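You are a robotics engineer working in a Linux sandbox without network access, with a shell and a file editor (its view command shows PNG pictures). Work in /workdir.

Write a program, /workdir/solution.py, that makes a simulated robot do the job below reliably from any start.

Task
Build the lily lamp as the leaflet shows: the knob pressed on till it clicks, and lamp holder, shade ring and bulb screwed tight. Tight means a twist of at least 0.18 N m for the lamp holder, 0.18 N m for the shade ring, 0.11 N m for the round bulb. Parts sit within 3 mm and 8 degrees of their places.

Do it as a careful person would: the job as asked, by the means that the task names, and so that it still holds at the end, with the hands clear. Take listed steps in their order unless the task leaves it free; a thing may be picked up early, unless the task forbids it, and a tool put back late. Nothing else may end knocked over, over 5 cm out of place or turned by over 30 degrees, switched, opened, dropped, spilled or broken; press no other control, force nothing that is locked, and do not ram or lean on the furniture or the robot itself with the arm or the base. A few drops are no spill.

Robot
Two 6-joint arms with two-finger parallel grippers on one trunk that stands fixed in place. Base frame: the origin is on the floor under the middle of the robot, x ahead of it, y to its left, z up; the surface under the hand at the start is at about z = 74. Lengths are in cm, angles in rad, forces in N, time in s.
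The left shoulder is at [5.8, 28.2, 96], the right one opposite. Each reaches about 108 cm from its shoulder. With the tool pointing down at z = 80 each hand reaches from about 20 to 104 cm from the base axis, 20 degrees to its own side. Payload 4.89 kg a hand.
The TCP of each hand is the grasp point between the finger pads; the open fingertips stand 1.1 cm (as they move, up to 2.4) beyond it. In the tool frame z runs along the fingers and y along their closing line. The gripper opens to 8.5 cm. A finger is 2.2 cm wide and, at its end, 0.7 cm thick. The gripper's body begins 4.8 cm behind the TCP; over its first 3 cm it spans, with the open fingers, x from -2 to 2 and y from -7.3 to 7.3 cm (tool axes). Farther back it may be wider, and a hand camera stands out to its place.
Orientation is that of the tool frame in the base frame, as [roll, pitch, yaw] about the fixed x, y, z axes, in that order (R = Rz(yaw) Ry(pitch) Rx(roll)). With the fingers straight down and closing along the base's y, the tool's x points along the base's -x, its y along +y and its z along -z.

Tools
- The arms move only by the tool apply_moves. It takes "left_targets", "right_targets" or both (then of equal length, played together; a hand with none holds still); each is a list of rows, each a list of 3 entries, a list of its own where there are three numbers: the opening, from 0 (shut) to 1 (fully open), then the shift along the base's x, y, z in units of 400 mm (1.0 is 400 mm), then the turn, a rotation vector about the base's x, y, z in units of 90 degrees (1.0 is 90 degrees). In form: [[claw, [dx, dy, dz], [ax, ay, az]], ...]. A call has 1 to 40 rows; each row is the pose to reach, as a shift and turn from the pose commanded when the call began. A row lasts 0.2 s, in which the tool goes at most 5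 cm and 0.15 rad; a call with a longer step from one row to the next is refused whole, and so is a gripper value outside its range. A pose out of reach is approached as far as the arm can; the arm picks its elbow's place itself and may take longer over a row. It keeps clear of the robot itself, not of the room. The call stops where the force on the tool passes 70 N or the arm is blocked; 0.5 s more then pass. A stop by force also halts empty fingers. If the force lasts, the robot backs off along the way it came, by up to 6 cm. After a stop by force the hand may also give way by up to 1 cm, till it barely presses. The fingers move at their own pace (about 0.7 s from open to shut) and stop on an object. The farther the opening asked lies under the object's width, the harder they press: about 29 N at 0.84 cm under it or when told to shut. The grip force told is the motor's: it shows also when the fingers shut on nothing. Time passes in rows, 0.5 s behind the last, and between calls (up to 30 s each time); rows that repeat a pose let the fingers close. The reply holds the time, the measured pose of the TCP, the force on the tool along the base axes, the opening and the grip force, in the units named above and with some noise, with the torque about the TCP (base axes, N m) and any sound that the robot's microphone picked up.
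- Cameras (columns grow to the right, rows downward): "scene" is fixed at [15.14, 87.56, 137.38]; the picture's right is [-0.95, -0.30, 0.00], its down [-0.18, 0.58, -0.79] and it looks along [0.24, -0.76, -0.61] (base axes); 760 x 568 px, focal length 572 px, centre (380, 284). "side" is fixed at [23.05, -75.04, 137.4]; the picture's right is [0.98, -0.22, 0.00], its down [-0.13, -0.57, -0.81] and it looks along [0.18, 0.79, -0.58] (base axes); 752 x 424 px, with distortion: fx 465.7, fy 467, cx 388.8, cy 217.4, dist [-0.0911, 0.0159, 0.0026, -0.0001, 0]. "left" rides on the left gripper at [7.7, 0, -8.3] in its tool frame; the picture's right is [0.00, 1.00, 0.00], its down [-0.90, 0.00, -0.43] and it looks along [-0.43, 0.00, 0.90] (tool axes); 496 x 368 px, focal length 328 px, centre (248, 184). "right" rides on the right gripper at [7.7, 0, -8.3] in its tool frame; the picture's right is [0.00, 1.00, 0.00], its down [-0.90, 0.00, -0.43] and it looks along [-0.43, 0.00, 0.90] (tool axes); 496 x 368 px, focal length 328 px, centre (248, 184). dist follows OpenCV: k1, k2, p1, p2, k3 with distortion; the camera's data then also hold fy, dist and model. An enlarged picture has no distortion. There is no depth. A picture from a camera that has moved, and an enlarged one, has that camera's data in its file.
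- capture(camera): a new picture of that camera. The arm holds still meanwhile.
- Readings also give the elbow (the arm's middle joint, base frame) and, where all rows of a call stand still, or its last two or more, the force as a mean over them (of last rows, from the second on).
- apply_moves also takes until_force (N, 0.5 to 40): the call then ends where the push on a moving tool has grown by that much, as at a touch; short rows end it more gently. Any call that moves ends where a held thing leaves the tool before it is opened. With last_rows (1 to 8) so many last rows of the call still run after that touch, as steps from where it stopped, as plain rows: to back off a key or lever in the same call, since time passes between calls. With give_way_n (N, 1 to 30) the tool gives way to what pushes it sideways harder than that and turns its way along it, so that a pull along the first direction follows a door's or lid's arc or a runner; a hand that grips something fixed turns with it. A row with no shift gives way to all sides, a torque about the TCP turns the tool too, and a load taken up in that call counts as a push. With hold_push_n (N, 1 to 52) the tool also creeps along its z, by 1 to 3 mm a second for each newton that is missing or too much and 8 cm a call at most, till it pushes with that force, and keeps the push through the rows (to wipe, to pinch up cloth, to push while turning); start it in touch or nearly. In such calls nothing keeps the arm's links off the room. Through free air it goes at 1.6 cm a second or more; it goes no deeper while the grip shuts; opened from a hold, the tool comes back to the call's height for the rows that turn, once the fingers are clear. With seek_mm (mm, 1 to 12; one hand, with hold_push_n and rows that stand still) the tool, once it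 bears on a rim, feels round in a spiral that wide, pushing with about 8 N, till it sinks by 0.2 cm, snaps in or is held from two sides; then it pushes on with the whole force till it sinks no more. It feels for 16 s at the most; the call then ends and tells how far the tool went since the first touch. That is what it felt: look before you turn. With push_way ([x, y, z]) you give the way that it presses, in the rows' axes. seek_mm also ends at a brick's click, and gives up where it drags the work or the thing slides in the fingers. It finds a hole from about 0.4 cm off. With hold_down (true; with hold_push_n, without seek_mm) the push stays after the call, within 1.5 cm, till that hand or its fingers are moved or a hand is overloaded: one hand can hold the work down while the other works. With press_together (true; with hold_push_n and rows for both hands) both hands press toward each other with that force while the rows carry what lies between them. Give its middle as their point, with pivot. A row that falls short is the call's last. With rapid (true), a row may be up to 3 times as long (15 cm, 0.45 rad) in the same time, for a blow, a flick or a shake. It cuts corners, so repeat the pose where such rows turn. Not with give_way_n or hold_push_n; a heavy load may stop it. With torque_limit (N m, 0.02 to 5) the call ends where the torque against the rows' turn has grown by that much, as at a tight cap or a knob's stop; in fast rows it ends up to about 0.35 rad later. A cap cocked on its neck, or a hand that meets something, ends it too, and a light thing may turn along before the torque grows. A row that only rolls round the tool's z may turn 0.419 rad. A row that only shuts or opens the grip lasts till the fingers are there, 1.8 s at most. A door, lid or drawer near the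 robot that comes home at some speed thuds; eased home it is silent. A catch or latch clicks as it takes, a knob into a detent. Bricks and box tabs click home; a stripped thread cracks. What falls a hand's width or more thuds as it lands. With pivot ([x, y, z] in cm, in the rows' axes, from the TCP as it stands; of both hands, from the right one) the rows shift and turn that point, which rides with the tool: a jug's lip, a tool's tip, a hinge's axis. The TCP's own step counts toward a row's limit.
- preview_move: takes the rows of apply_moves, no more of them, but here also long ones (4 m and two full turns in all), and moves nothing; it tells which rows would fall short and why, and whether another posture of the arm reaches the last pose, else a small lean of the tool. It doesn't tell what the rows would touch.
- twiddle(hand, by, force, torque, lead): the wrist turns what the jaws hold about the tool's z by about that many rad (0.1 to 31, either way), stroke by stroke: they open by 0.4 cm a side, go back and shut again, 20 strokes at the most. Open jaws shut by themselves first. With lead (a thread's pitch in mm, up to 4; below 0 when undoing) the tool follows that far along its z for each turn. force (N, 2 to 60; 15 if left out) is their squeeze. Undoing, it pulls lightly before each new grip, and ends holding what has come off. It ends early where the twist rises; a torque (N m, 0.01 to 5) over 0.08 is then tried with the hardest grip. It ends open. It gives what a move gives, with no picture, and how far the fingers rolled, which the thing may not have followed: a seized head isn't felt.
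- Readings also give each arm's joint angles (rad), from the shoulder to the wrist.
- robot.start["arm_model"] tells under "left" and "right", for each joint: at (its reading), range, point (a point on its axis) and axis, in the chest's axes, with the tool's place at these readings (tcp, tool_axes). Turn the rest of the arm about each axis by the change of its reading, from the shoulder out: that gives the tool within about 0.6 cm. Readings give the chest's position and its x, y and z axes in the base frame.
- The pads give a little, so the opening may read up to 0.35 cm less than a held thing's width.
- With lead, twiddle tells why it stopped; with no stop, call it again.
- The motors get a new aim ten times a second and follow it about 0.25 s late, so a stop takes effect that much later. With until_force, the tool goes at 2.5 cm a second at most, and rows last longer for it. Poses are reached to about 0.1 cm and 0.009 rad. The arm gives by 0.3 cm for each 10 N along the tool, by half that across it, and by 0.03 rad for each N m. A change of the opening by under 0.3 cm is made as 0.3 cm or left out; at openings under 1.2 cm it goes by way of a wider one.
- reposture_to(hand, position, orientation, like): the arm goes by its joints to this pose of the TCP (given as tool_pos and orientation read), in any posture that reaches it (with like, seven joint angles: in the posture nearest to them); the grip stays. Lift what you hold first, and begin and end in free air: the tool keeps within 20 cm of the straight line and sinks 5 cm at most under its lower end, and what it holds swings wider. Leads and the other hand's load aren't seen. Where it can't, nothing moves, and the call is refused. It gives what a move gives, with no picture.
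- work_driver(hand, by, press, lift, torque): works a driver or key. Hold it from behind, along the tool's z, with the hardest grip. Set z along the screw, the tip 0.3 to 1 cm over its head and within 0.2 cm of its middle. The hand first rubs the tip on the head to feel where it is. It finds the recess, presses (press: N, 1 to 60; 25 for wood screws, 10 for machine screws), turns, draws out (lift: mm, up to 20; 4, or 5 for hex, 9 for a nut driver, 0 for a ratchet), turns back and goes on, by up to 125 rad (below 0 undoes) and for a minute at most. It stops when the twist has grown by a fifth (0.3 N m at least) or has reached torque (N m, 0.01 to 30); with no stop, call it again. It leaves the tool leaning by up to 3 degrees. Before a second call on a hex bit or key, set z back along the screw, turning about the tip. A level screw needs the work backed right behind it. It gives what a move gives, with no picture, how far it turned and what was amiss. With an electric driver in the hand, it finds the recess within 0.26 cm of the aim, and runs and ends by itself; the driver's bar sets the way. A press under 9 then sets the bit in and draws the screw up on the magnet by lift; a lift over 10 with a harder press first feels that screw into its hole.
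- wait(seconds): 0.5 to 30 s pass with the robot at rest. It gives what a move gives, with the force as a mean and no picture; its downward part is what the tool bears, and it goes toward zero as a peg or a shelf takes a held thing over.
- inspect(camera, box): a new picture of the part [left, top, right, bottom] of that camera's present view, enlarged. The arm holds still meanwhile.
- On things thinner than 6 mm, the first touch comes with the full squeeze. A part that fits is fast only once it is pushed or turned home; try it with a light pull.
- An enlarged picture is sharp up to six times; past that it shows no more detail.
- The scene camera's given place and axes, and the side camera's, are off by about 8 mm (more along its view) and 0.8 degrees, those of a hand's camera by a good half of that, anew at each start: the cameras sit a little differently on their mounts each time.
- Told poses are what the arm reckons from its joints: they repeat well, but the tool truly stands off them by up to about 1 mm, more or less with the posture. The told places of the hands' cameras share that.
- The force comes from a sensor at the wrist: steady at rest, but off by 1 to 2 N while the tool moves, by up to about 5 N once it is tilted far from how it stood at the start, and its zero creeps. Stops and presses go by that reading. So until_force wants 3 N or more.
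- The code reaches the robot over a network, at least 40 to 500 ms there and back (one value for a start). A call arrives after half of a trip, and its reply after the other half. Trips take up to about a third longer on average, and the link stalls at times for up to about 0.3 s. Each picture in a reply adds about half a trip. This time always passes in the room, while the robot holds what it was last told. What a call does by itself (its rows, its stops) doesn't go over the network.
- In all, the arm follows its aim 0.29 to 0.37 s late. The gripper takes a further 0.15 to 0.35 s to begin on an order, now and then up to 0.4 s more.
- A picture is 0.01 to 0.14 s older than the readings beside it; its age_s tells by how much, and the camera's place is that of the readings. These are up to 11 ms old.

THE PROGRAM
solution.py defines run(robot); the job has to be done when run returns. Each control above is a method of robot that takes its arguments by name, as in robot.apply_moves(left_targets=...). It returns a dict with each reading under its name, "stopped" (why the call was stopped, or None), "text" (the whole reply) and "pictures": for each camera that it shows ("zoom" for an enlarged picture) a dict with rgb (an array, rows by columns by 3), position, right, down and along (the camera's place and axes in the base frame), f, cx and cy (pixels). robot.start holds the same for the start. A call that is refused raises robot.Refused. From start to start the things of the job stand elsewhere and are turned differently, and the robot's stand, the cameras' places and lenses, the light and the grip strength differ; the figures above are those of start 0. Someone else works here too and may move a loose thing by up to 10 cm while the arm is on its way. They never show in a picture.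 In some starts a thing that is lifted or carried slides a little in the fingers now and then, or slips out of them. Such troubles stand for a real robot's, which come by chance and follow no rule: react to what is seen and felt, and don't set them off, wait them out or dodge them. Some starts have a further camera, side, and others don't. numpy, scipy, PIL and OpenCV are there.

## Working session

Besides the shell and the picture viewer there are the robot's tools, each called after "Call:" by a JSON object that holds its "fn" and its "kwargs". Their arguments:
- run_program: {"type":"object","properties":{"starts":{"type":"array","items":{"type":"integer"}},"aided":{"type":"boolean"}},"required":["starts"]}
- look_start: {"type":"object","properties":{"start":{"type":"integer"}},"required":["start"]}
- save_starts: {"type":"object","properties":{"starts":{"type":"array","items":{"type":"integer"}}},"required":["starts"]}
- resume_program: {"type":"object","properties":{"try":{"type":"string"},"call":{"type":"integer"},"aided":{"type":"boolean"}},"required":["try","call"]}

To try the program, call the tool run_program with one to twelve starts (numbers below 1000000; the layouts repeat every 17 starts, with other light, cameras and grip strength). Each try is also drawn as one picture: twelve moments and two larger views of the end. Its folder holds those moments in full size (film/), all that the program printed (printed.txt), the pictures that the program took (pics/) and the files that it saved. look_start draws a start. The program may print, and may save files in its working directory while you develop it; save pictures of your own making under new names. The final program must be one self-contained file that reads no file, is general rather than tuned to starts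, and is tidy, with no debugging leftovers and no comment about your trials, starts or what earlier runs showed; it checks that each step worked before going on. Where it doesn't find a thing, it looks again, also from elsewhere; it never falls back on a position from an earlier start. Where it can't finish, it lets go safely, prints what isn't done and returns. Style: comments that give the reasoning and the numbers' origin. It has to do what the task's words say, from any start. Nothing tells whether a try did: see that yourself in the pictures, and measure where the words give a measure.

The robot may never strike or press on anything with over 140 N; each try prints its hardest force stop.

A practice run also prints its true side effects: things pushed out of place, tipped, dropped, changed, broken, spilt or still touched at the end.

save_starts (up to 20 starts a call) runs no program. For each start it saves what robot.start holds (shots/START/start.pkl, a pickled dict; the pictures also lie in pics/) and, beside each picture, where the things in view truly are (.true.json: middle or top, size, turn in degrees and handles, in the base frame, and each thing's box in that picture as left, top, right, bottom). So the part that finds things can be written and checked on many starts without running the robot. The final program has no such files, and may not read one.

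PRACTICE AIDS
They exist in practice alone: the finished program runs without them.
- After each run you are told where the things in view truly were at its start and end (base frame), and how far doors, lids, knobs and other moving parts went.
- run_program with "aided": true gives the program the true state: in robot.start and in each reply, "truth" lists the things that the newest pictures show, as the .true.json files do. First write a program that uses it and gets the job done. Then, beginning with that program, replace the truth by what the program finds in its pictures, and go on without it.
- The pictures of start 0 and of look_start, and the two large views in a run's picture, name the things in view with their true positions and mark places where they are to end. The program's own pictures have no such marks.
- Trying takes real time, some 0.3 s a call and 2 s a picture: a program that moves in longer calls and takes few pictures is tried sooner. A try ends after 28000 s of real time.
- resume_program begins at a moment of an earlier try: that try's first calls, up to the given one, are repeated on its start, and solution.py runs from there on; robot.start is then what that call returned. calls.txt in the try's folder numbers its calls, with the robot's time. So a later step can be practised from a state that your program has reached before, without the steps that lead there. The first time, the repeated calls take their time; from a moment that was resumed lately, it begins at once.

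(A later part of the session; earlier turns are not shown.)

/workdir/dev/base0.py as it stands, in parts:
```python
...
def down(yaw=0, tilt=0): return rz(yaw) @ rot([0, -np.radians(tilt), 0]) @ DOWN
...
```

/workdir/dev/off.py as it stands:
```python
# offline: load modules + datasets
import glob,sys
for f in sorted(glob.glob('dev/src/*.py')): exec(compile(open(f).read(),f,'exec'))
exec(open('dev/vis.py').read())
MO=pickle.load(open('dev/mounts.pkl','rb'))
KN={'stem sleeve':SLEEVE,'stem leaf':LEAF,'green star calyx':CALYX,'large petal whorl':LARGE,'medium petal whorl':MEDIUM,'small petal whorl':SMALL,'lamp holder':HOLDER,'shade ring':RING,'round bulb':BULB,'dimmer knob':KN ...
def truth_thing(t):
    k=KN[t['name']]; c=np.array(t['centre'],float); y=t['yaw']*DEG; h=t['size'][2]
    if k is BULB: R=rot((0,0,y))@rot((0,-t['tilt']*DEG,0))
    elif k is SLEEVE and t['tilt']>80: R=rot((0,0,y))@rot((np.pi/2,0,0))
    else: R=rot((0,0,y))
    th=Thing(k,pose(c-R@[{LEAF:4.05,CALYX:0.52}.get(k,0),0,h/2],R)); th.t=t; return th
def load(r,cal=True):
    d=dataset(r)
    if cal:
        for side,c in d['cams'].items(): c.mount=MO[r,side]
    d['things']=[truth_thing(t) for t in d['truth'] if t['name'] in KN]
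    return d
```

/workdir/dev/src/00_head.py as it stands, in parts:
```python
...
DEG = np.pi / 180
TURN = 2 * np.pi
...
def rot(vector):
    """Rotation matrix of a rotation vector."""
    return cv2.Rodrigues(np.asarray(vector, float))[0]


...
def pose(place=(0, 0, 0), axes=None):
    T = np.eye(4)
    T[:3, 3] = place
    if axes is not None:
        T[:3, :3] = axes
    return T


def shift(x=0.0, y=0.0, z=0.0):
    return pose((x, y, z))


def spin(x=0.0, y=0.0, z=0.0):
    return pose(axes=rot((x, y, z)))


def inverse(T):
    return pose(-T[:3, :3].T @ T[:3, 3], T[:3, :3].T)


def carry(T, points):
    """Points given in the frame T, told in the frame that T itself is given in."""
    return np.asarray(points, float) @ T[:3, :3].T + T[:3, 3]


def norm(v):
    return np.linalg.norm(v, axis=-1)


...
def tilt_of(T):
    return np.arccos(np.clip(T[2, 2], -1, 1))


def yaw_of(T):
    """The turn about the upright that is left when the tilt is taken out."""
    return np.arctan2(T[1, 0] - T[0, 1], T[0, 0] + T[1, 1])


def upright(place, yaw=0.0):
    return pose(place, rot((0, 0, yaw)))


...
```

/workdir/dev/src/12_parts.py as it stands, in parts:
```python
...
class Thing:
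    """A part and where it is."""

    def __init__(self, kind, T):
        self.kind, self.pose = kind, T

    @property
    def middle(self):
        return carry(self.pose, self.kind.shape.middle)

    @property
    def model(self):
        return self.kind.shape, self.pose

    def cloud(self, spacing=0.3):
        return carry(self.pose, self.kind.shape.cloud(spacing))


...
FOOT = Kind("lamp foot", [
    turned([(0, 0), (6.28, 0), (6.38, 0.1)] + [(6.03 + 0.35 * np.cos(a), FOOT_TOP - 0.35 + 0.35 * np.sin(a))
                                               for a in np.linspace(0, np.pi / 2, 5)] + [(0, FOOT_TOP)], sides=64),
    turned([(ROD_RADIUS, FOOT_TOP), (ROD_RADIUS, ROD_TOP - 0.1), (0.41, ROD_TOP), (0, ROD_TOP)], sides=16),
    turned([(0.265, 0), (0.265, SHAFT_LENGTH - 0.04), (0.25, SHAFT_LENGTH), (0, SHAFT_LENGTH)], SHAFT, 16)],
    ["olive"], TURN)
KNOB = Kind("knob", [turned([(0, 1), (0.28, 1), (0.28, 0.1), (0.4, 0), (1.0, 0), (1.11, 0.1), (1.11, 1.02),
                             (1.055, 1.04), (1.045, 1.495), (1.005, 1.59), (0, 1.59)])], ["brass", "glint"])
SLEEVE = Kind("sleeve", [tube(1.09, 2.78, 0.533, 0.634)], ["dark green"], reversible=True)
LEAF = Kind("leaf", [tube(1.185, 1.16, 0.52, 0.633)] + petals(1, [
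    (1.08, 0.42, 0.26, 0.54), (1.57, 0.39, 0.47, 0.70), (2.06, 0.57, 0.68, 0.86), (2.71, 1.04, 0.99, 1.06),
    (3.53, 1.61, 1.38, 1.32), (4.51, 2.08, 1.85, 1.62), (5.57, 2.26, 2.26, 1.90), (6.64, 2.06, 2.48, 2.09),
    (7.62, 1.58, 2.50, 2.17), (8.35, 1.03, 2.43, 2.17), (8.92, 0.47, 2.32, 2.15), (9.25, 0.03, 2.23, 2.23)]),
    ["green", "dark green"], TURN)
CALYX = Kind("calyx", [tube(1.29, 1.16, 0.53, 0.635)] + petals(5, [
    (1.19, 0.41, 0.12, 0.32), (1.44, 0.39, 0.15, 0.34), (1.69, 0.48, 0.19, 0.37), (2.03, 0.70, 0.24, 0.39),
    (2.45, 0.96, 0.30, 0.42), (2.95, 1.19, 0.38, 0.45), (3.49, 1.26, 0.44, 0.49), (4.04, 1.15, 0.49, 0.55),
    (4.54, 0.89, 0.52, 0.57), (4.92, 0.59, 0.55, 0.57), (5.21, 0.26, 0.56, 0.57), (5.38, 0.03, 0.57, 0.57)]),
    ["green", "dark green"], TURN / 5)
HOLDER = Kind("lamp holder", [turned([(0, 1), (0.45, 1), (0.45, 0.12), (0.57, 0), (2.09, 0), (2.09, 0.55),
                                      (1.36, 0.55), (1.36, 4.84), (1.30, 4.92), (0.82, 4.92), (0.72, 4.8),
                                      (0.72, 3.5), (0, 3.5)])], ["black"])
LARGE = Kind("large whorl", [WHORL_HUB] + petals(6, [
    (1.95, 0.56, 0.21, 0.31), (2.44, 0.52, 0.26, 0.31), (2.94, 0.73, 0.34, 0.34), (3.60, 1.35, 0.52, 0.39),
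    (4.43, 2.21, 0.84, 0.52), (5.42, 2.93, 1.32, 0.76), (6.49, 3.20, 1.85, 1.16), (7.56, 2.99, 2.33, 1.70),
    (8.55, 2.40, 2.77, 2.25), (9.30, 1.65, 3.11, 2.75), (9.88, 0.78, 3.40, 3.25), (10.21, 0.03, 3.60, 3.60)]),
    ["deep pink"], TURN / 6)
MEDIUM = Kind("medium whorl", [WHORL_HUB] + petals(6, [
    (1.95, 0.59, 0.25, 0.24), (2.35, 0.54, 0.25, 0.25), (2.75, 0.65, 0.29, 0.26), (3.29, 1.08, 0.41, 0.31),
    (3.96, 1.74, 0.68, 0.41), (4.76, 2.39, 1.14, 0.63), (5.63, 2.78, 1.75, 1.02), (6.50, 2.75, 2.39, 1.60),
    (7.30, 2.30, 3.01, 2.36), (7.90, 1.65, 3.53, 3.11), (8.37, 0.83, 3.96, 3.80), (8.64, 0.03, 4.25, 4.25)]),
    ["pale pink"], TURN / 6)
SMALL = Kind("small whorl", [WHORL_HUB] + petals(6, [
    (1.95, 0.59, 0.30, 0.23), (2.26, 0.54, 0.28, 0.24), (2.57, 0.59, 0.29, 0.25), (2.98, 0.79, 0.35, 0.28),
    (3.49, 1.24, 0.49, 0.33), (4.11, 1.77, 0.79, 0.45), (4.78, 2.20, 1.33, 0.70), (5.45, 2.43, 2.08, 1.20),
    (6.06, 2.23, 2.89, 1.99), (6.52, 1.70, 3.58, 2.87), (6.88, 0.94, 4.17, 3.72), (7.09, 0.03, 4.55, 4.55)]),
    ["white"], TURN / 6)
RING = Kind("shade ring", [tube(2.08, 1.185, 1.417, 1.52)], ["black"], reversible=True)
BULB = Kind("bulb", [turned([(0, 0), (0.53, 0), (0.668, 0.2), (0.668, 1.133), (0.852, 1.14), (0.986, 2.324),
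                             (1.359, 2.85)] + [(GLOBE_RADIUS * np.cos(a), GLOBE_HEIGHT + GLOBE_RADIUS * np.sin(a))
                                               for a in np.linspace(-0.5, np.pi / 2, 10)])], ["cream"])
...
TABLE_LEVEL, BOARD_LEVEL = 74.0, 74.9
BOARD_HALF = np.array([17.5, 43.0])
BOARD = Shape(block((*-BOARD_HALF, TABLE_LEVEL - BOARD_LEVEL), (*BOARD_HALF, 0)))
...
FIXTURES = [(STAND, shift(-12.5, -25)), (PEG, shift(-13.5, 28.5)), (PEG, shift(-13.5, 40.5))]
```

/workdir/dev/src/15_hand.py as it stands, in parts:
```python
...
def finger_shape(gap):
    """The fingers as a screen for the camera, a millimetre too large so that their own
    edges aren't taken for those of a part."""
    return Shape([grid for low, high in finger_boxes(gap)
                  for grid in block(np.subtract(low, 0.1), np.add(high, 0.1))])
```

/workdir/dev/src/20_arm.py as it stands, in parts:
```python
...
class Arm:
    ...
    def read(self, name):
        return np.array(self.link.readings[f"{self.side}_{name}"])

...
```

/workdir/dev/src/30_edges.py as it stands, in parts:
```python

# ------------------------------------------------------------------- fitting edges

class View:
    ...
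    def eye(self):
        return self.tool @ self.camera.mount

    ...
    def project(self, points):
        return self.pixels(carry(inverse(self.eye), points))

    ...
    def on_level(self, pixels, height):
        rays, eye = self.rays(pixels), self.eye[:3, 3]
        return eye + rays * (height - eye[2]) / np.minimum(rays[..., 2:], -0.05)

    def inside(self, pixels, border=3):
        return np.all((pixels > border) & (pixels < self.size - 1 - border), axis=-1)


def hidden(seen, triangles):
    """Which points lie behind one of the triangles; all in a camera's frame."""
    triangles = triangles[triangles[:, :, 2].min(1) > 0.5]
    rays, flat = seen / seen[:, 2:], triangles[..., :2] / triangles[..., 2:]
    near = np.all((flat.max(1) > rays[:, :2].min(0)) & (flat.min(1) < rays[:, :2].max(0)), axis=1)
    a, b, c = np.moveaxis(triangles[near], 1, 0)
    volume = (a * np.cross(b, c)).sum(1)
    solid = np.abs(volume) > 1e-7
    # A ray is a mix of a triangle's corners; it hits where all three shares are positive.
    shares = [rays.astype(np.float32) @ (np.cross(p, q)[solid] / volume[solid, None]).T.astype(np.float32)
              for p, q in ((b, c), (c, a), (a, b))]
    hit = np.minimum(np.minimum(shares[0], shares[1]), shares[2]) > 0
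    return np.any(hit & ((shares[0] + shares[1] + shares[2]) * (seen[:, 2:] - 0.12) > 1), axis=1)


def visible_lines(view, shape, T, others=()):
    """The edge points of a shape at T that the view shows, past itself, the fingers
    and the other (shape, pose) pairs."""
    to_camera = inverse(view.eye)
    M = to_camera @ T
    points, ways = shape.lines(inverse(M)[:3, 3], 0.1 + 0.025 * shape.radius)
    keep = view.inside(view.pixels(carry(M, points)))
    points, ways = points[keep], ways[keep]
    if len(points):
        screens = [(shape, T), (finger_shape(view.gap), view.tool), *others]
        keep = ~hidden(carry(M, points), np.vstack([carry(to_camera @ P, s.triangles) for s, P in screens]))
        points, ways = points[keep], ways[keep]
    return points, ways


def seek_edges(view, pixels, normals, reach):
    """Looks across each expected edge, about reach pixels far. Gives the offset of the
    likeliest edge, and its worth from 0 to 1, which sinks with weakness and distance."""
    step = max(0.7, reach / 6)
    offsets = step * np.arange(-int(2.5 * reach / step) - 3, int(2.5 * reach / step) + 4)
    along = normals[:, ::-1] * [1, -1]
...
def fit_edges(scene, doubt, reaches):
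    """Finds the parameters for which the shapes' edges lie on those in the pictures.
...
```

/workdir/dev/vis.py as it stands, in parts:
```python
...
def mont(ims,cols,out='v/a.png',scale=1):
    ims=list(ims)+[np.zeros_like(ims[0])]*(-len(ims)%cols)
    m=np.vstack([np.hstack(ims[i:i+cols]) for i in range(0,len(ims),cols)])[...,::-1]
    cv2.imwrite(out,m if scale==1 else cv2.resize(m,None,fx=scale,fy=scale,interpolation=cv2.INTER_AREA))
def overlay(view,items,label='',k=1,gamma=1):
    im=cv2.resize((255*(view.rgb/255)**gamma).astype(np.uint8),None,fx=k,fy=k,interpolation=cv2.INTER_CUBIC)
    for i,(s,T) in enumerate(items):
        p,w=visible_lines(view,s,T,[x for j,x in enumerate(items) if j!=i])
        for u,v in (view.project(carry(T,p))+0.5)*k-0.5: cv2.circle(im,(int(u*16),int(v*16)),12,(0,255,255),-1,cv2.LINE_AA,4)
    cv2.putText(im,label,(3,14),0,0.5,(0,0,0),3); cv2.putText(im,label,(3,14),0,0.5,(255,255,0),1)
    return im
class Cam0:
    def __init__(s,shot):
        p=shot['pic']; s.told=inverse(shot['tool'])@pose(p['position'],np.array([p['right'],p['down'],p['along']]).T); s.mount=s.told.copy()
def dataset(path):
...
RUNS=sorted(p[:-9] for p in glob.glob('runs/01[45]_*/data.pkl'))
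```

View /workdir/v/a.png

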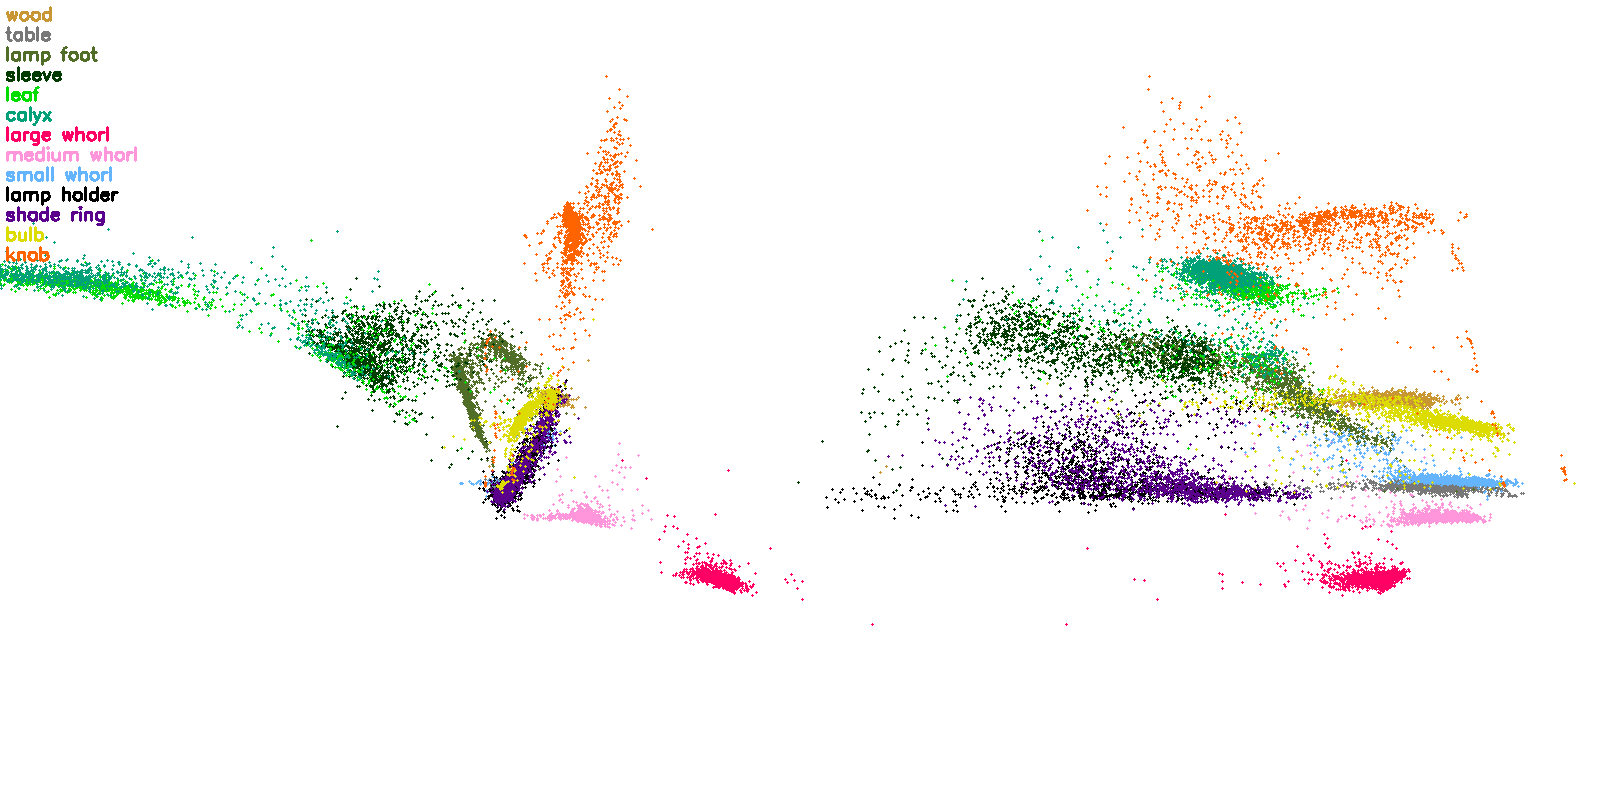

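```bash
cd /workdir && export OMP_NUM_THREADS=1
python - <<'E'
s=open('dev/src/30_edges.py').read()
old=s[s.index('# ------------------------------------------------------------------- fitting edges'):s.index('    @property\n    def eye')]
new='''# ------------------------------------------------------------------------ pictures

# The hand camera's place and axes (right, down, along) in the tool's frame, as the task gives them.
NOMINAL_MOUNT = pose((7.69, 0, -8.3), rot((0, -np.arcsin(0.43), 0)) @ rot((0, 0, np.pi / 2)))
PICTURE_SIZE, PICTURE_FOCAL = np.array([496, 368]), 328.0

# Mean and spread of each material's tones less the board's, from pictures under many lights.
BOARD_RGB = np.array([170.0, 137.0, 96.0])
PAINTS = {"wood": ((-0.03, 0.00, 0.00), (0.20, 0.035, 0.03)),
          "table": ((0.05, -0.245, -0.35), (0.25, 0.03, 0.025)),
          "white": ((0.15, -0.19, -0.318), (0.25, 0.03, 0.025)),
          "cream": ((0.12, -0.14, -0.08), (0.25, 0.04, 0.045)),
          "black": ((-1.20, -0.20, -0.30), (0.33, 0.09, 0.11)),
          "olive": ((-0.55, -0.38, 0.06), (0.30, 0.07, 0.12)),
          "dark green": ((-1.25, -0.88, 0.19), (0.40, 0.20, 0.12)),
          "green": ((-0.67, -2.30, 0.46), (0.25, 0.60, 0.12)),
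          "deep pink": ((-0.12, 0.84, -0.72), (0.25, 0.14, 0.09)),
          "pale pink": ((0.15, 0.17, -0.47), (0.25, 0.09, 0.05)),
          "brass": ((-0.35, 0.14, 0.72), (0.45, 0.16, 0.20))}
UNSEEN = 0.3    # the likeness given to what a picture can't show: a little less than even


def tones_of(rgb):
    """Brightness and two hues in logarithms, where a colour cast is a mere offset; the 16 keeps
    the grain of dark places down. Shadows change only the brightness, so that counts less."""
    r, g, b = np.moveaxis(np.log(rgb + 16), -1, 0)
    return np.stack([0.25 * (r + 2 * g + b), 1.5 * (r - g), 1.2 * (g - b)], -1).astype(np.float32)


class Camera:
    """How a hand camera sits on its tool, and the gains that give the board its usual colour."""

    def __init__(self):
        self.mount, self.gains = NOMINAL_MOUNT, np.ones(3)


class View:
    """A picture of a hand camera, with the tool's pose and the fingers' gap as it was taken."""

    def __init__(self, camera, picture, tool, gap):
        self.camera, self.tool, self.gap = camera, tool, round(gap, 1)
        self.rgb = cv2.GaussianBlur(np.asarray(picture["rgb"], np.float32), (0, 0), 0.7)
        self.tones = tones_of(self.rgb)
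        self.focal, self.centre = picture["f"], np.array([picture["cx"], picture["cy"]]) - 0.5
        self.size = np.array(self.rgb.shape[1::-1])

'''
s=s.replace(old,new)
s=s.replace('''axis=-1)


def hidden(''','''axis=-1)

    @property
    def grid(self):
        return np.dstack(np.meshgrid(np.arange(self.size[0]), np.arange(self.size[1])))

    def covered(self, models):
        """A mask of the pixels that these (shape, pose) pairs fill."""
        mask = np.zeros(self.size[::-1], np.uint8)
        for shape, T in models:
            corners = carry(inverse(self.eye) @ T, shape.corners)
            for face in self.pixels(corners[corners[..., 2].min(1) > 1]):
                cv2.fillConvexPoly(mask, np.round(face * 4).astype(np.int32), 1, shift=2)
        return cv2.dilate(mask, np.ones((3, 3))) > 0

    @functools.cached_property
    def fingers(self):
        return self.covered([(finger_shape(self.gap), self.tool)])

    @functools.cached_property
    def paint_distances(self):
        tones = tones_of(self.rgb * self.camera.gains) - tones_of(BOARD_RGB)
        return {name: norm((tones - np.float32(mean)) / np.float32(spread)) for name, (mean, spread) in PAINTS.items()}

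    def likeness(self, kind):
        """For each pixel, from 0 to 1, how much more it is like this kind of part than like any other
        material. A colour over 4.5 spreads from all is none of them; glare has lost its colour."""
        own = np.min([self.paint_distances[name] for name in kind.paints], axis=0)
        other = np.min([d for name, d in self.paint_distances.items() if name not in kind.paints], axis=0)
        likeness = np.clip(0.5 + 0.4 * (np.minimum(other, 4.5) - own), 0, 1)
        likeness[self.rgb[..., 1] > 248] = 0.6
        likeness[self.fingers] = UNSEEN
        return likeness


# ------------------------------------------------------------------- fitting edges

def hidden(''')
open('dev/src/30_edges.py','w').write(s)
s=open('dev/src/12_parts.py').read().replace('["brass", "glint"]','["brass"]').replace("(2.09, 0.55),\n                                      (1.36, 0.55)","(2.09, 0.58),\n                                      (1.36, 0.58)")
open('dev/src/12_parts.py','w').write(s)
s=open('dev/vis.py').read()
s=s.replace("s.mount=s.told.copy()","s.mount=NOMINAL_MOUNT; s.gains=np.ones(3)")
open('dev/vis.py','w').write(s)
E
cat > dev/src/40_find.py <<'E'

# ------------------------------------------------------------------ finding things

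def find_board(views):
    """The board's pose from overviews: the rectangle of its size that is yellower within than without."""
    share = np.linspace(-1, 1, 25)[:, None]
    sides = [(np.array(normal), np.array(normal[::-1])) for normal in ((1, 0), (-1, 0), (0, 1), (0, -1))]
    rim = np.vstack([(normal + share * along) * BOARD_HALF for normal, along in sides])
    outward = np.repeat([normal for normal, _ in sides], len(share), axis=0)
    places = np.stack(np.meshgrid(np.arange(30.0, 90), np.arange(-25.0, 30)), -1).reshape(-1, 1, 2)
    best, board = 0.0, None
    for yaw in np.arange(-12, 13, 3) * DEG:
        score = 0
        for view in views:
            yellow = np.where(view.fingers, np.nan, cv2.blur(view.tones[..., 2], (5, 5)))
            samples = []
            for aside in (-1.5, 1.5):
                flat = places + (rim + aside * outward) @ rot((0, 0, yaw))[:2, :2].T
                pixels = view.project(np.dstack([flat, np.full(flat.shape[:2], BOARD_LEVEL)])).astype(np.float32)
                samples.append(cv2.remap(yellow, pixels, None, cv2.INTER_NEAREST, borderValue=np.nan))
            score = score + np.nan_to_num(np.clip(samples[0] - samples[1], -0.35, 0.35)).mean(1)
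        if score.max() > best:
            best, board = score.max(), upright((*places[score.argmax(), 0], BOARD_LEVEL), yaw)
    # The step to the table is 0.35, and two overviews see most of the rim.
    return fit_board(views, board, (1.5, 0.7, 0.4)) if best > 0.15 else None


def fit_board(views, board, reaches):
    def placed(x):
        return shift(x[0], x[1]) @ board @ spin(z=x[2])

    return placed(fit_edges(lambda x: [(view, BOARD, placed(x), ()) for view in views], (2, 2, 0.05), reaches)[0])


def balance(view, board):
    """Sets the camera's gains by the board's colour, which most of its area shows."""
    on_board = np.all(np.abs(carry(inverse(board), view.on_level(view.grid, BOARD_LEVEL))[..., :2]) < BOARD_HALF - 1.5, -1)
    on_board &= ~view.fingers
    wood = on_board & (norm(view.tones[..., 1:] - np.median(view.tones[on_board], axis=0)[1:]) < 0.06)
    view.camera.gains = BOARD_RGB / np.median(view.rgb[wood], axis=0)


def ground_level(board, points):
    """The height of what lies under these points: the board or the table."""
    on_board = np.all(np.abs(carry(inverse(board), points)[..., :2]) < BOARD_HALF, axis=-1)
    return np.where(on_board, BOARD_LEVEL, TABLE_LEVEL)


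@functools.lru_cache(maxsize=None)
def attitudes(kind):
    """Rotations about 18 degrees apart that cover all ways for a part to stand, lean or lie."""
    if kind is FOOT:
        return np.eye(3)[None]
    spins = np.arange(0, kind.period - 1e-6, min(kind.period / 6, 15 * DEG)) if kind.period else [0.0]
    return np.array([rot((tilt * np.cos(way), tilt * np.sin(way), 0)) @ rot((0, 0, turn))
                     for tilt in np.arange(0, 91 if kind.reversible else 181, 18) * DEG
                     for way in np.linspace(0, TURN, max(1, round(20 * np.sin(tilt))), endpoint=False)
                     for turn in spins])


def match_outlines(view, likeness, kind, poses, slack):
    """How well a part's outline at each of these poses, which share their middle, stands out in
    the likeness: its mean within less its mean in a band around, at the best shift of up to
    slack (in part radii). Gives those scores and the shifts in pixels."""
    shape, size = kind.shape, 14     # the picture is scaled till the part's radius is 14 pixels
    middle = carry(inverse(view.eye) @ poses[0], shape.middle)
    centre, scale = view.pixels(middle), shape.radius * view.focal / middle[2] / size
    half, slack = size + 6, int(slack * size)
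    steps = scale * np.arange(-half - slack, half + slack + 1)
    window = cv2.remap(cv2.GaussianBlur(likeness, (0, 0), 0.4 * scale),
                       (np.dstack(np.meshgrid(steps, steps)) + centre).astype(np.float32), None,
                       cv2.INTER_LINEAR, borderValue=UNSEEN)
    side = 2 * half + 1
    patches = np.lib.stride_tricks.sliding_window_view(window, (side, side)).reshape(-1, side * side)

    M = (inverse(view.eye) @ poses).astype(np.float32)
    seen = shape.cloud(round(shape.radius / size / 1.5, 2)).astype(np.float32) @ M[:, :3, :3].transpose(0, 2, 1) + M[:, None, :3, 3]
    column, row = np.moveaxis(np.clip(np.round((view.pixels(seen) - centre) / scale) + half, 2, side - 3).astype(int), -1, 0)
    within = np.zeros((len(poses), side, side), np.uint8)
    within[np.arange(len(poses))[:, None], row, column] = 1
    band = cv2.dilate(within.reshape(-1, side), np.ones((5, 5))).reshape(within.shape) - within
    within, band = (mask.reshape(len(poses), -1).astype(np.float32) for mask in (within, band))
    scores = (within / within.sum(1, keepdims=True) - band / band.sum(1, keepdims=True)) @ patches.T
    row, column = np.divmod(scores.argmax(1), 2 * slack + 1)
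    return scores.max(1), scale * (np.stack([column, row], 1) - slack)


def agreement(view, thing, screens=()):
    """How well a thing's outline stands out where it is thought to be, from -1 to 1."""
    likeness = np.where(view.covered(screens), UNSEEN, view.likeness(thing.kind)).astype(np.float32)
    return match_outlines(view, likeness, thing.kind, thing.pose[None], 0.15)[0][0]


def guesses(view, likeness, kind, pixel, level):
    """The best (score, thing) near a pixel for each of the ways to rest on a level:
    upright, leaning, lying and upside down."""
    axes = attitudes(kind)
    heights = level - ((kind.shape.points - kind.shape.middle) @ axes[:, 2].T).min(0)
    poses = np.tile(np.eye(4), (len(axes), 1, 1))
    poses[:, :3, :3] = axes
    poses[:, :3, 3] = view.on_level(pixel, heights[0]) - axes @ kind.shape.middle
    scores, shifts = match_outlines(view, likeness, kind, poses, 0.6)
    ways = np.digitize(np.arccos(np.clip(axes[:, 2, 2], -1, 1)), np.array([9, 45, 135]) * DEG)
    found = []
    for way in np.unique(ways):
        i = np.where(ways == way, scores, -1).argmax()
        middle = view.on_level(pixel + shifts[i], heights[i])
        found.append((scores[i], Thing(kind, pose(middle - axes[i] @ kind.shape.middle, axes[i]))))
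    return found


def spots(view, likeness, kind, level, count):
    """The pixels that stand out most in the likeness, at the size of this kind of part."""
    radius = kind.shape.radius * view.focal / (view.eye[2, 3] - level)
    shrink = max(1.0, radius / 6)
    small = cv2.resize(likeness, None, fx=1 / shrink, fy=1 / shrink, interpolation=cv2.INTER_AREA)
    near, far = (cv2.GaussianBlur(small, (0, 0), share * radius / shrink) for share in (0.55, 1.5))
    response = near - far
    peaks = np.argwhere((response >= cv2.dilate(response, np.ones((7, 7)))) & (response > 0.06))
    peaks = peaks[np.argsort(-response[tuple(peaks.T)])[:count]]
    return (peaks[:, ::-1] + 0.5) * shrink - 0.5


def fit_thing(thing, views, screens, doubt, reaches):
    """Moves a thing till its edges fit; doubt is for shifts along x, y, z and turns about them."""
    def placed(x):
        return pose(thing.middle + x[:3], rot(x[3:])) @ shift(*-thing.middle) @ thing.pose

    x, worth = fit_edges(lambda x: [(view, thing.kind.shape, placed(x), screens) for view in views], doubt, reaches)
    return Thing(thing.kind, placed(x)), (worth.mean() if len(worth) > 10 else 0.0)


def search(views, kind, count, board, known):
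    """Looks through pictures from above for so many parts of a kind, beside the known things."""
    found = []
    for view in views:
        likeness = view.likeness(kind)
        likeness[view.covered([thing.model for thing in known])] = 0.1
        # Beyond the table's near edge, 5 cm from the board's, floor and stand mimic dark parts.
        beyond = carry(inverse(board), view.on_level(view.grid, TABLE_LEVEL))[..., 0] < -BOARD_HALF[0] - 5
        likeness[beyond] = np.minimum(likeness[beyond], UNSEEN)
        for pixel in spots(view, likeness, kind, BOARD_LEVEL, count + 2):
            level = float(ground_level(board, view.on_level(pixel, BOARD_LEVEL)))
            for score, thing in guesses(view, likeness, kind, pixel, level):
                # Most parts stand upright, and the leaflet behind the board has pictures of them all.
                behind = carry(inverse(board), thing.middle)[0] > BOARD_HALF[0]
                found.append((score - 0.06 * min(tilt_of(thing.pose) / 0.3, 1) - 0.25 * behind, view, thing))
    chosen = []
    for score, view, thing in sorted(found, key=lambda entry: -entry[0]):
        if score > 0.3 and len(chosen) < count and all(
                norm(thing.middle - other.middle) > max(2.1, 0.7 * kind.shape.radius) for other in chosen):
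            lean = 1e-3 if tilt_of(thing.pose) < 0.1 else 0.1
            chosen.append(fit_thing(thing, [view], [], (0.5, 0.5, 0.05, lean, lean, 0.1), (0.4, 0.2))[0])
            chosen[-1].score = score
    return chosen


def measure(thing, views, board, others):
    """A part's exact pose from close pictures out of different directions, or None if they
    don't show it. Every way to rest is tried, since from above they look much alike."""
    kind, view = thing.kind, views[0]
    screens = [other.model for other in others]
    likeness = np.where(view.covered(screens), 0.1, view.likeness(kind)).astype(np.float32)
    found = guesses(view, likeness, kind, view.project(thing.middle), thing.cloud()[:, 2].min())
    best, best_score = None, 0.0
    for score, guess in found:
        if score > max(entry[0] for entry in found) - 0.2:
            fitted, worth = fit_thing(guess, views, screens, (0.5, 0.5, 0.5, 0.2, 0.2, 0.2), (0.6, 0.3, 0.15, 0.08, 0.05))
            outline = np.mean([agreement(v, fitted, screens) for v in views])
            if outline > 0.25 and worth + outline > best_score:
                best, best_score = fitted, worth + outline
                best.score = (round(worth, 2), round(outline, 2))
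    return best and settle(best, views, board, screens)


def settle(thing, views, board, screens):
    """A part that stands within 4 degrees of upright, within 3 mm of the ground, stands flat on it."""
    level = min((BOARD_LEVEL, TABLE_LEVEL), key=lambda level: abs(level - thing.pose[2, 3]))
    if thing.kind.reversible and tilt_of(thing.pose) > np.pi / 2:
        return settle(Thing(thing.kind, thing.pose @ turned_over(thing.kind)), views, board, screens)
    if tilt_of(thing.pose) > 4 * DEG or abs(level - thing.pose[2, 3]) > 0.3:
        return thing
    flat = Thing(thing.kind, upright((*thing.pose[:2, 3], level), yaw_of(thing.pose)))
    flat = fit_thing(flat, views, screens, (0.2, 0.2, 1e-4, 1e-5, 1e-5, 0.05), (0.08, 0.04))[0]
    flat.score = thing.score
    return flat


def turned_over(kind):
    return shift(z=kind.height) @ spin(x=np.pi)
E
cat > /tmp/t1.py <<'E'
exec(open('dev/off.py').read())
ims=[]
for r in RUNS[3:] if len(sys.argv)<2 else [RUNS[int(a)] for a in sys.argv[1:]]:
    d=load(r,False); far=[s['view'] for s in d['shots'] if s['tag']=='far']; V=[s['view'] for s in d['shots'] if s['tag']=='survey']
    t0=time.time(); B=find_board(far); t1=time.time()
    for v in far: balance(v,B)
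    F=search(far,FOOT,1,B,[])[0]; tF=[t for t in d['things'] if t.kind is FOOT][0]
    for side,c in d['cams'].items(): c.mount=MO[r,side]
    B2=fit_board(V,B,(1,0.4,0.2))
    print(r,'board',B[:2,3],B2[:2,3],'%.1f'%(yaw_of(B2)/DEG),'foot err',F.pose[:2,3]-tF.pose[:2,3],'%.2f'%F.score,'%.1fs'%(t1-t0),[c.gains.round(2) for c in d['cams'].values()])
    known=[tF]; o=[]; t0=time.time()
    for kind,n in ((LARGE,1),(MEDIUM,1),(SMALL,1),(CALYX,1),(LEAF,2),(BULB,1),(HOLDER,1),(RING,1),(KNOB,1),(SLEEVE,3)):
        got=search(V,kind,n+1,B2,known); known+=got[:n]
        for i,g in enumerate(got):
            c=[t for t in d['things'] if t.kind is kind]; t=min(c,key=lambda t:norm(t.middle-g.middle)) if c else None
            o.append(f"{kind.name.split()[-1 if kind in (HOLDER,RING) else 0]} {g.score:.2f}"+(f" e{norm(t.middle-g.middle):.1f} t{tilt_of(g.pose)/DEG:.0f}/{t.t['tilt']}" if i<n and t else ' FALSE'))
    print('   %.1fs'%(time.time()-t0),'; '.join(o),flush=True)
    ims+=[overlay(v,[t.model for t in known]+[(k.shape,B2@T) for k,T in FIXTURES]+[(BOARD,B2)]) for v in V[:4]]
mont(ims[:16],4)
E
python /tmp/t1.py
```

```text
runs/015_start17 board [45.56  10.572] [46.001  9.956] 0.1 foot err [-0.409 -0.033] 0.82 0.9s [array([0.86, 0.88, 0.91]), array([0.82, 0.83, 0.86])]
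   11.6s large 0.75 e0.1 t0/0; large 0.48 FALSE; medium 0.76 e0.1 t0/0; medium 0.48 FALSE; calyx 0.66 e0.9 t0/0; calyx 0.55 FALSE; leaf 0.74 e1.1 t32/0; leaf 0.73 e1.4 t12/5; leaf 0.64 FALSE; bulb 0.73 e1.3 t127/71; holder 0.84 e0.0 t0/0; holder 0.61 FALSE; ring 0.68 e1.0 t0/0; ring 0.63 FALSE; knob 0.77 e0.1 t0/0; knob 0.41 FALSE; sleeve 0.75 e0.6 t17/90; sleeve 0.72 e0.1 t0/0; sleeve 0.59 e0.1 t0/0
runs/015_start22 board [40.789 -0.121] [40.824  0.366] -0.3 foot err [-0.515 -0.271] 0.82 0.7s [array([1.03, 1.05, 1.09]), array([1.06, 1.07, 1.09])]
   9.3s large 0.75 e0.1 t0/0; large 0.47 FALSE; medium 0.78 e0.1 t0/0; medium 0.46 FALSE; small 0.55 e0.1 t0/0; calyx 0.67 e1.2 t6/0; calyx 0.52 FALSE; leaf 0.80 e0.1 t0/0; leaf 0.70 e2.5 t94/36; leaf 0.67 FALSE; bulb 0.71 e1.3 t129/71; holder 0.82 e0.1 t0/0; holder 0.53 FALSE; ring 0.76 e0.1 t0/0; knob 0.80 e0.5 t155/0; knob 0.34 FALSE; sleeve 0.73 e0.1 t0/0; sleeve 0.72 e0.1 t0/0; sleeve 0.65 e0.1 t0/0
runs/015_start25 board [46.372 -0.119] [46.041  0.032] -0.1 foot err [0.368 0.125] 0.81 0.7s [array([0.96, 0.96, 0.98]), array([1.08, 1.08, 1.12])]
   10.3s large 0.72 e0.1 t0/0; large 0.47 FALSE; medium 0.78 e0.0 t0/0; medium 0.47 FALSE; small 0.38 e0.8 t0/0; calyx 0.64 e1.0 t0/0; calyx 0.53 FALSE; leaf 0.79 e0.2 t0/0; leaf 0.74 e0.1 t0/0; leaf 0.50 FALSE; bulb 0.76 e1.7 t17/71; holder 0.87 e0.1 t0/0; holder 0.63 FALSE; ring 0.72 e0.9 t0/0; ring 0.56 FALSE; knob 0.78 e0.1 t0/0; knob 0.32 FALSE; sleeve 0.72 e0.0 t0/0; sleeve 0.58 e0.2 t0/0; sleeve 0.56 e0.2 t0/0
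runs/015_start29 board [51.193 11.259] [50.6   10.927] 0.4 foot err [0.57  0.141] 0.86 0.7s [array([0.99, 0.93, 0.92]), array([0.85, 0.84, 0.85])]
   10.7s large 0.76 e0.1 t0/0; large 0.48 FALSE; medium 0.79 e0.1 t0/0; medium 0.47 FALSE; small 0.39 e0.1 t17/17; calyx 0.67 e1.0 t0/0; calyx 0.55 FALSE; leaf 0.77 e0.1 t0/0; leaf 0.75 e1.2 t124/35; leaf 0.62 FALSE; bulb 0.75 e1.8 t0/71; holder 0.88 e0.1 t0/0; holder 0.59 FALSE; ring 0.75 e0.0 t0/0; knob 0.79 e0.4 t168/0; knob 0.38 FALSE; sleeve 0.75 e0.6 t53/90; sleeve 0.73 e0.1 t0/0; sleeve 0.71 e0.0 t0/0
runs/015_start31 board [46.267  9.396] [46.003  9.969] -0.1 foot err [0.264 0.277] 0.82 0.7s [array([0.89, 0.87, 0.84]), array([0.78, 0.98, 1.15])]
   11.0s large 0.75 e0.1 t0/0; large 0.45 FALSE; medium 0.75 e0.1 t0/0; medium 0.47 FALSE; small 0.42 e5.7 t89/0; small 0.31 FALSE; calyx 0.66 e0.9 t0/0; calyx 0.55 FALSE; leaf 0.80 e0.0 t0/0; leaf 0.79 e0.1 t0/0; leaf 0.71 FALSE; bulb 0.36 e11.0 t0/71; bulb 0.33 FALSE; holder 0.87 e0.0 t0/0; holder 0.68 FALSE; ring 0.50 e1.0 t59/18; knob 0.83 e0.0 t0/0; knob 0.37 FALSE; sleeve 0.75 e0.6 t62/90; sleeve 0.71 e1.1 t0/0; sleeve 0.59 e0.0 t0/0
runs/015_start33 board [45.997  5.511] [45.753  4.823] 0.1 foot err [-0.33   0.605] 0.84 0.7s [array([0.89, 0.85, 0.81]), array([1.08, 0.95, 0.9 ])]
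   11.1s large 0.73 e0.1 t0/0; large 0.48 FALSE; medium 0.75 e0.0 t0/0; medium 0.45 FALSE; calyx 0.66 e0.9 t0/0; calyx 0.57 FALSE; leaf 0.80 e0.9 t0/0; leaf 0.75 e0.1 t0/0; leaf 0.65 FALSE; bulb 0.75 e1.9 t0/59; holder 0.87 e0.1 t0/0; holder 0.48 FALSE; ring 0.72 e0.1 t0/0; ring 0.33 FALSE; knob 0.80 e0.1 t0/0; knob 0.38 FALSE; sleeve 0.73 e0.3 t59/0; sleeve 0.72 e0.3 t14/0; sleeve 0.71 e0.1 t0/0; sleeve 0.37 FALSE
runs/015_start35 board [71.135  5.323] [71.015  4.955] 0.0 foot err [-0.743 -0.029] 0.74 0.7s [array([0.92, 0.9 , 0.87]), array([0.95, 0.91, 0.86])]
   11.4s large 0.77 e0.1 t0/0; large 0.49 FALSE; medium 0.77 e0.0 t0/0; medium 0.48 FALSE; small 0.65 e0.0 t0/0; small 0.40 FALSE; calyx 0.65 e0.9 t0/0; calyx 0.55 FALSE; leaf 0.79 e0.1 t0/0; leaf 0.74 e1.0 t35/35; leaf 0.68 FALSE; bulb 0.74 e2.1 t0/71; holder 0.88 e0.1 t0/0; holder 0.67 FALSE; ring 0.77 e0.1 t0/0; knob 0.80 e0.0 t0/0; knob 0.36 FALSE; sleeve 0.73 e0.1 t0/0; sleeve 0.72 e0.6 t17/90; sleeve 0.63 e0.1 t0/0
```

```bash
cd /workdir && export OMP_NUM_THREADS=1 && cat > /tmp/t2.py <<'E'
exec(open('dev/off.py').read())
ims=[]
for r in RUNS[3:]:
    d=load(r,False); far=[s['view'] for s in d['shots'] if s['tag']=='far']; V=[s['view'] for s in d['shots'] if s['tag']=='survey']
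    B=find_board(far)
    for v in far: balance(v,B)
    v=V[3]; t=tones_of(cv2.GaussianBlur(v.rgb,(0,0),1)*v.camera.gains)-tones_of(BOARD_RGB)
    g=lambda a:np.repeat((np.clip(a,0,1)*255).astype(np.uint8)[...,None],3,2)
    ims+=[x[:200] for x in (v.rgb.astype(np.uint8),g(v.likeness(SMALL)),g((t[...,1]+0.3)/0.2),g((t[...,2]+0.4)/0.15))]
mont(ims,4)
E
python /tmp/t2.py
```

```text
(no output)
```

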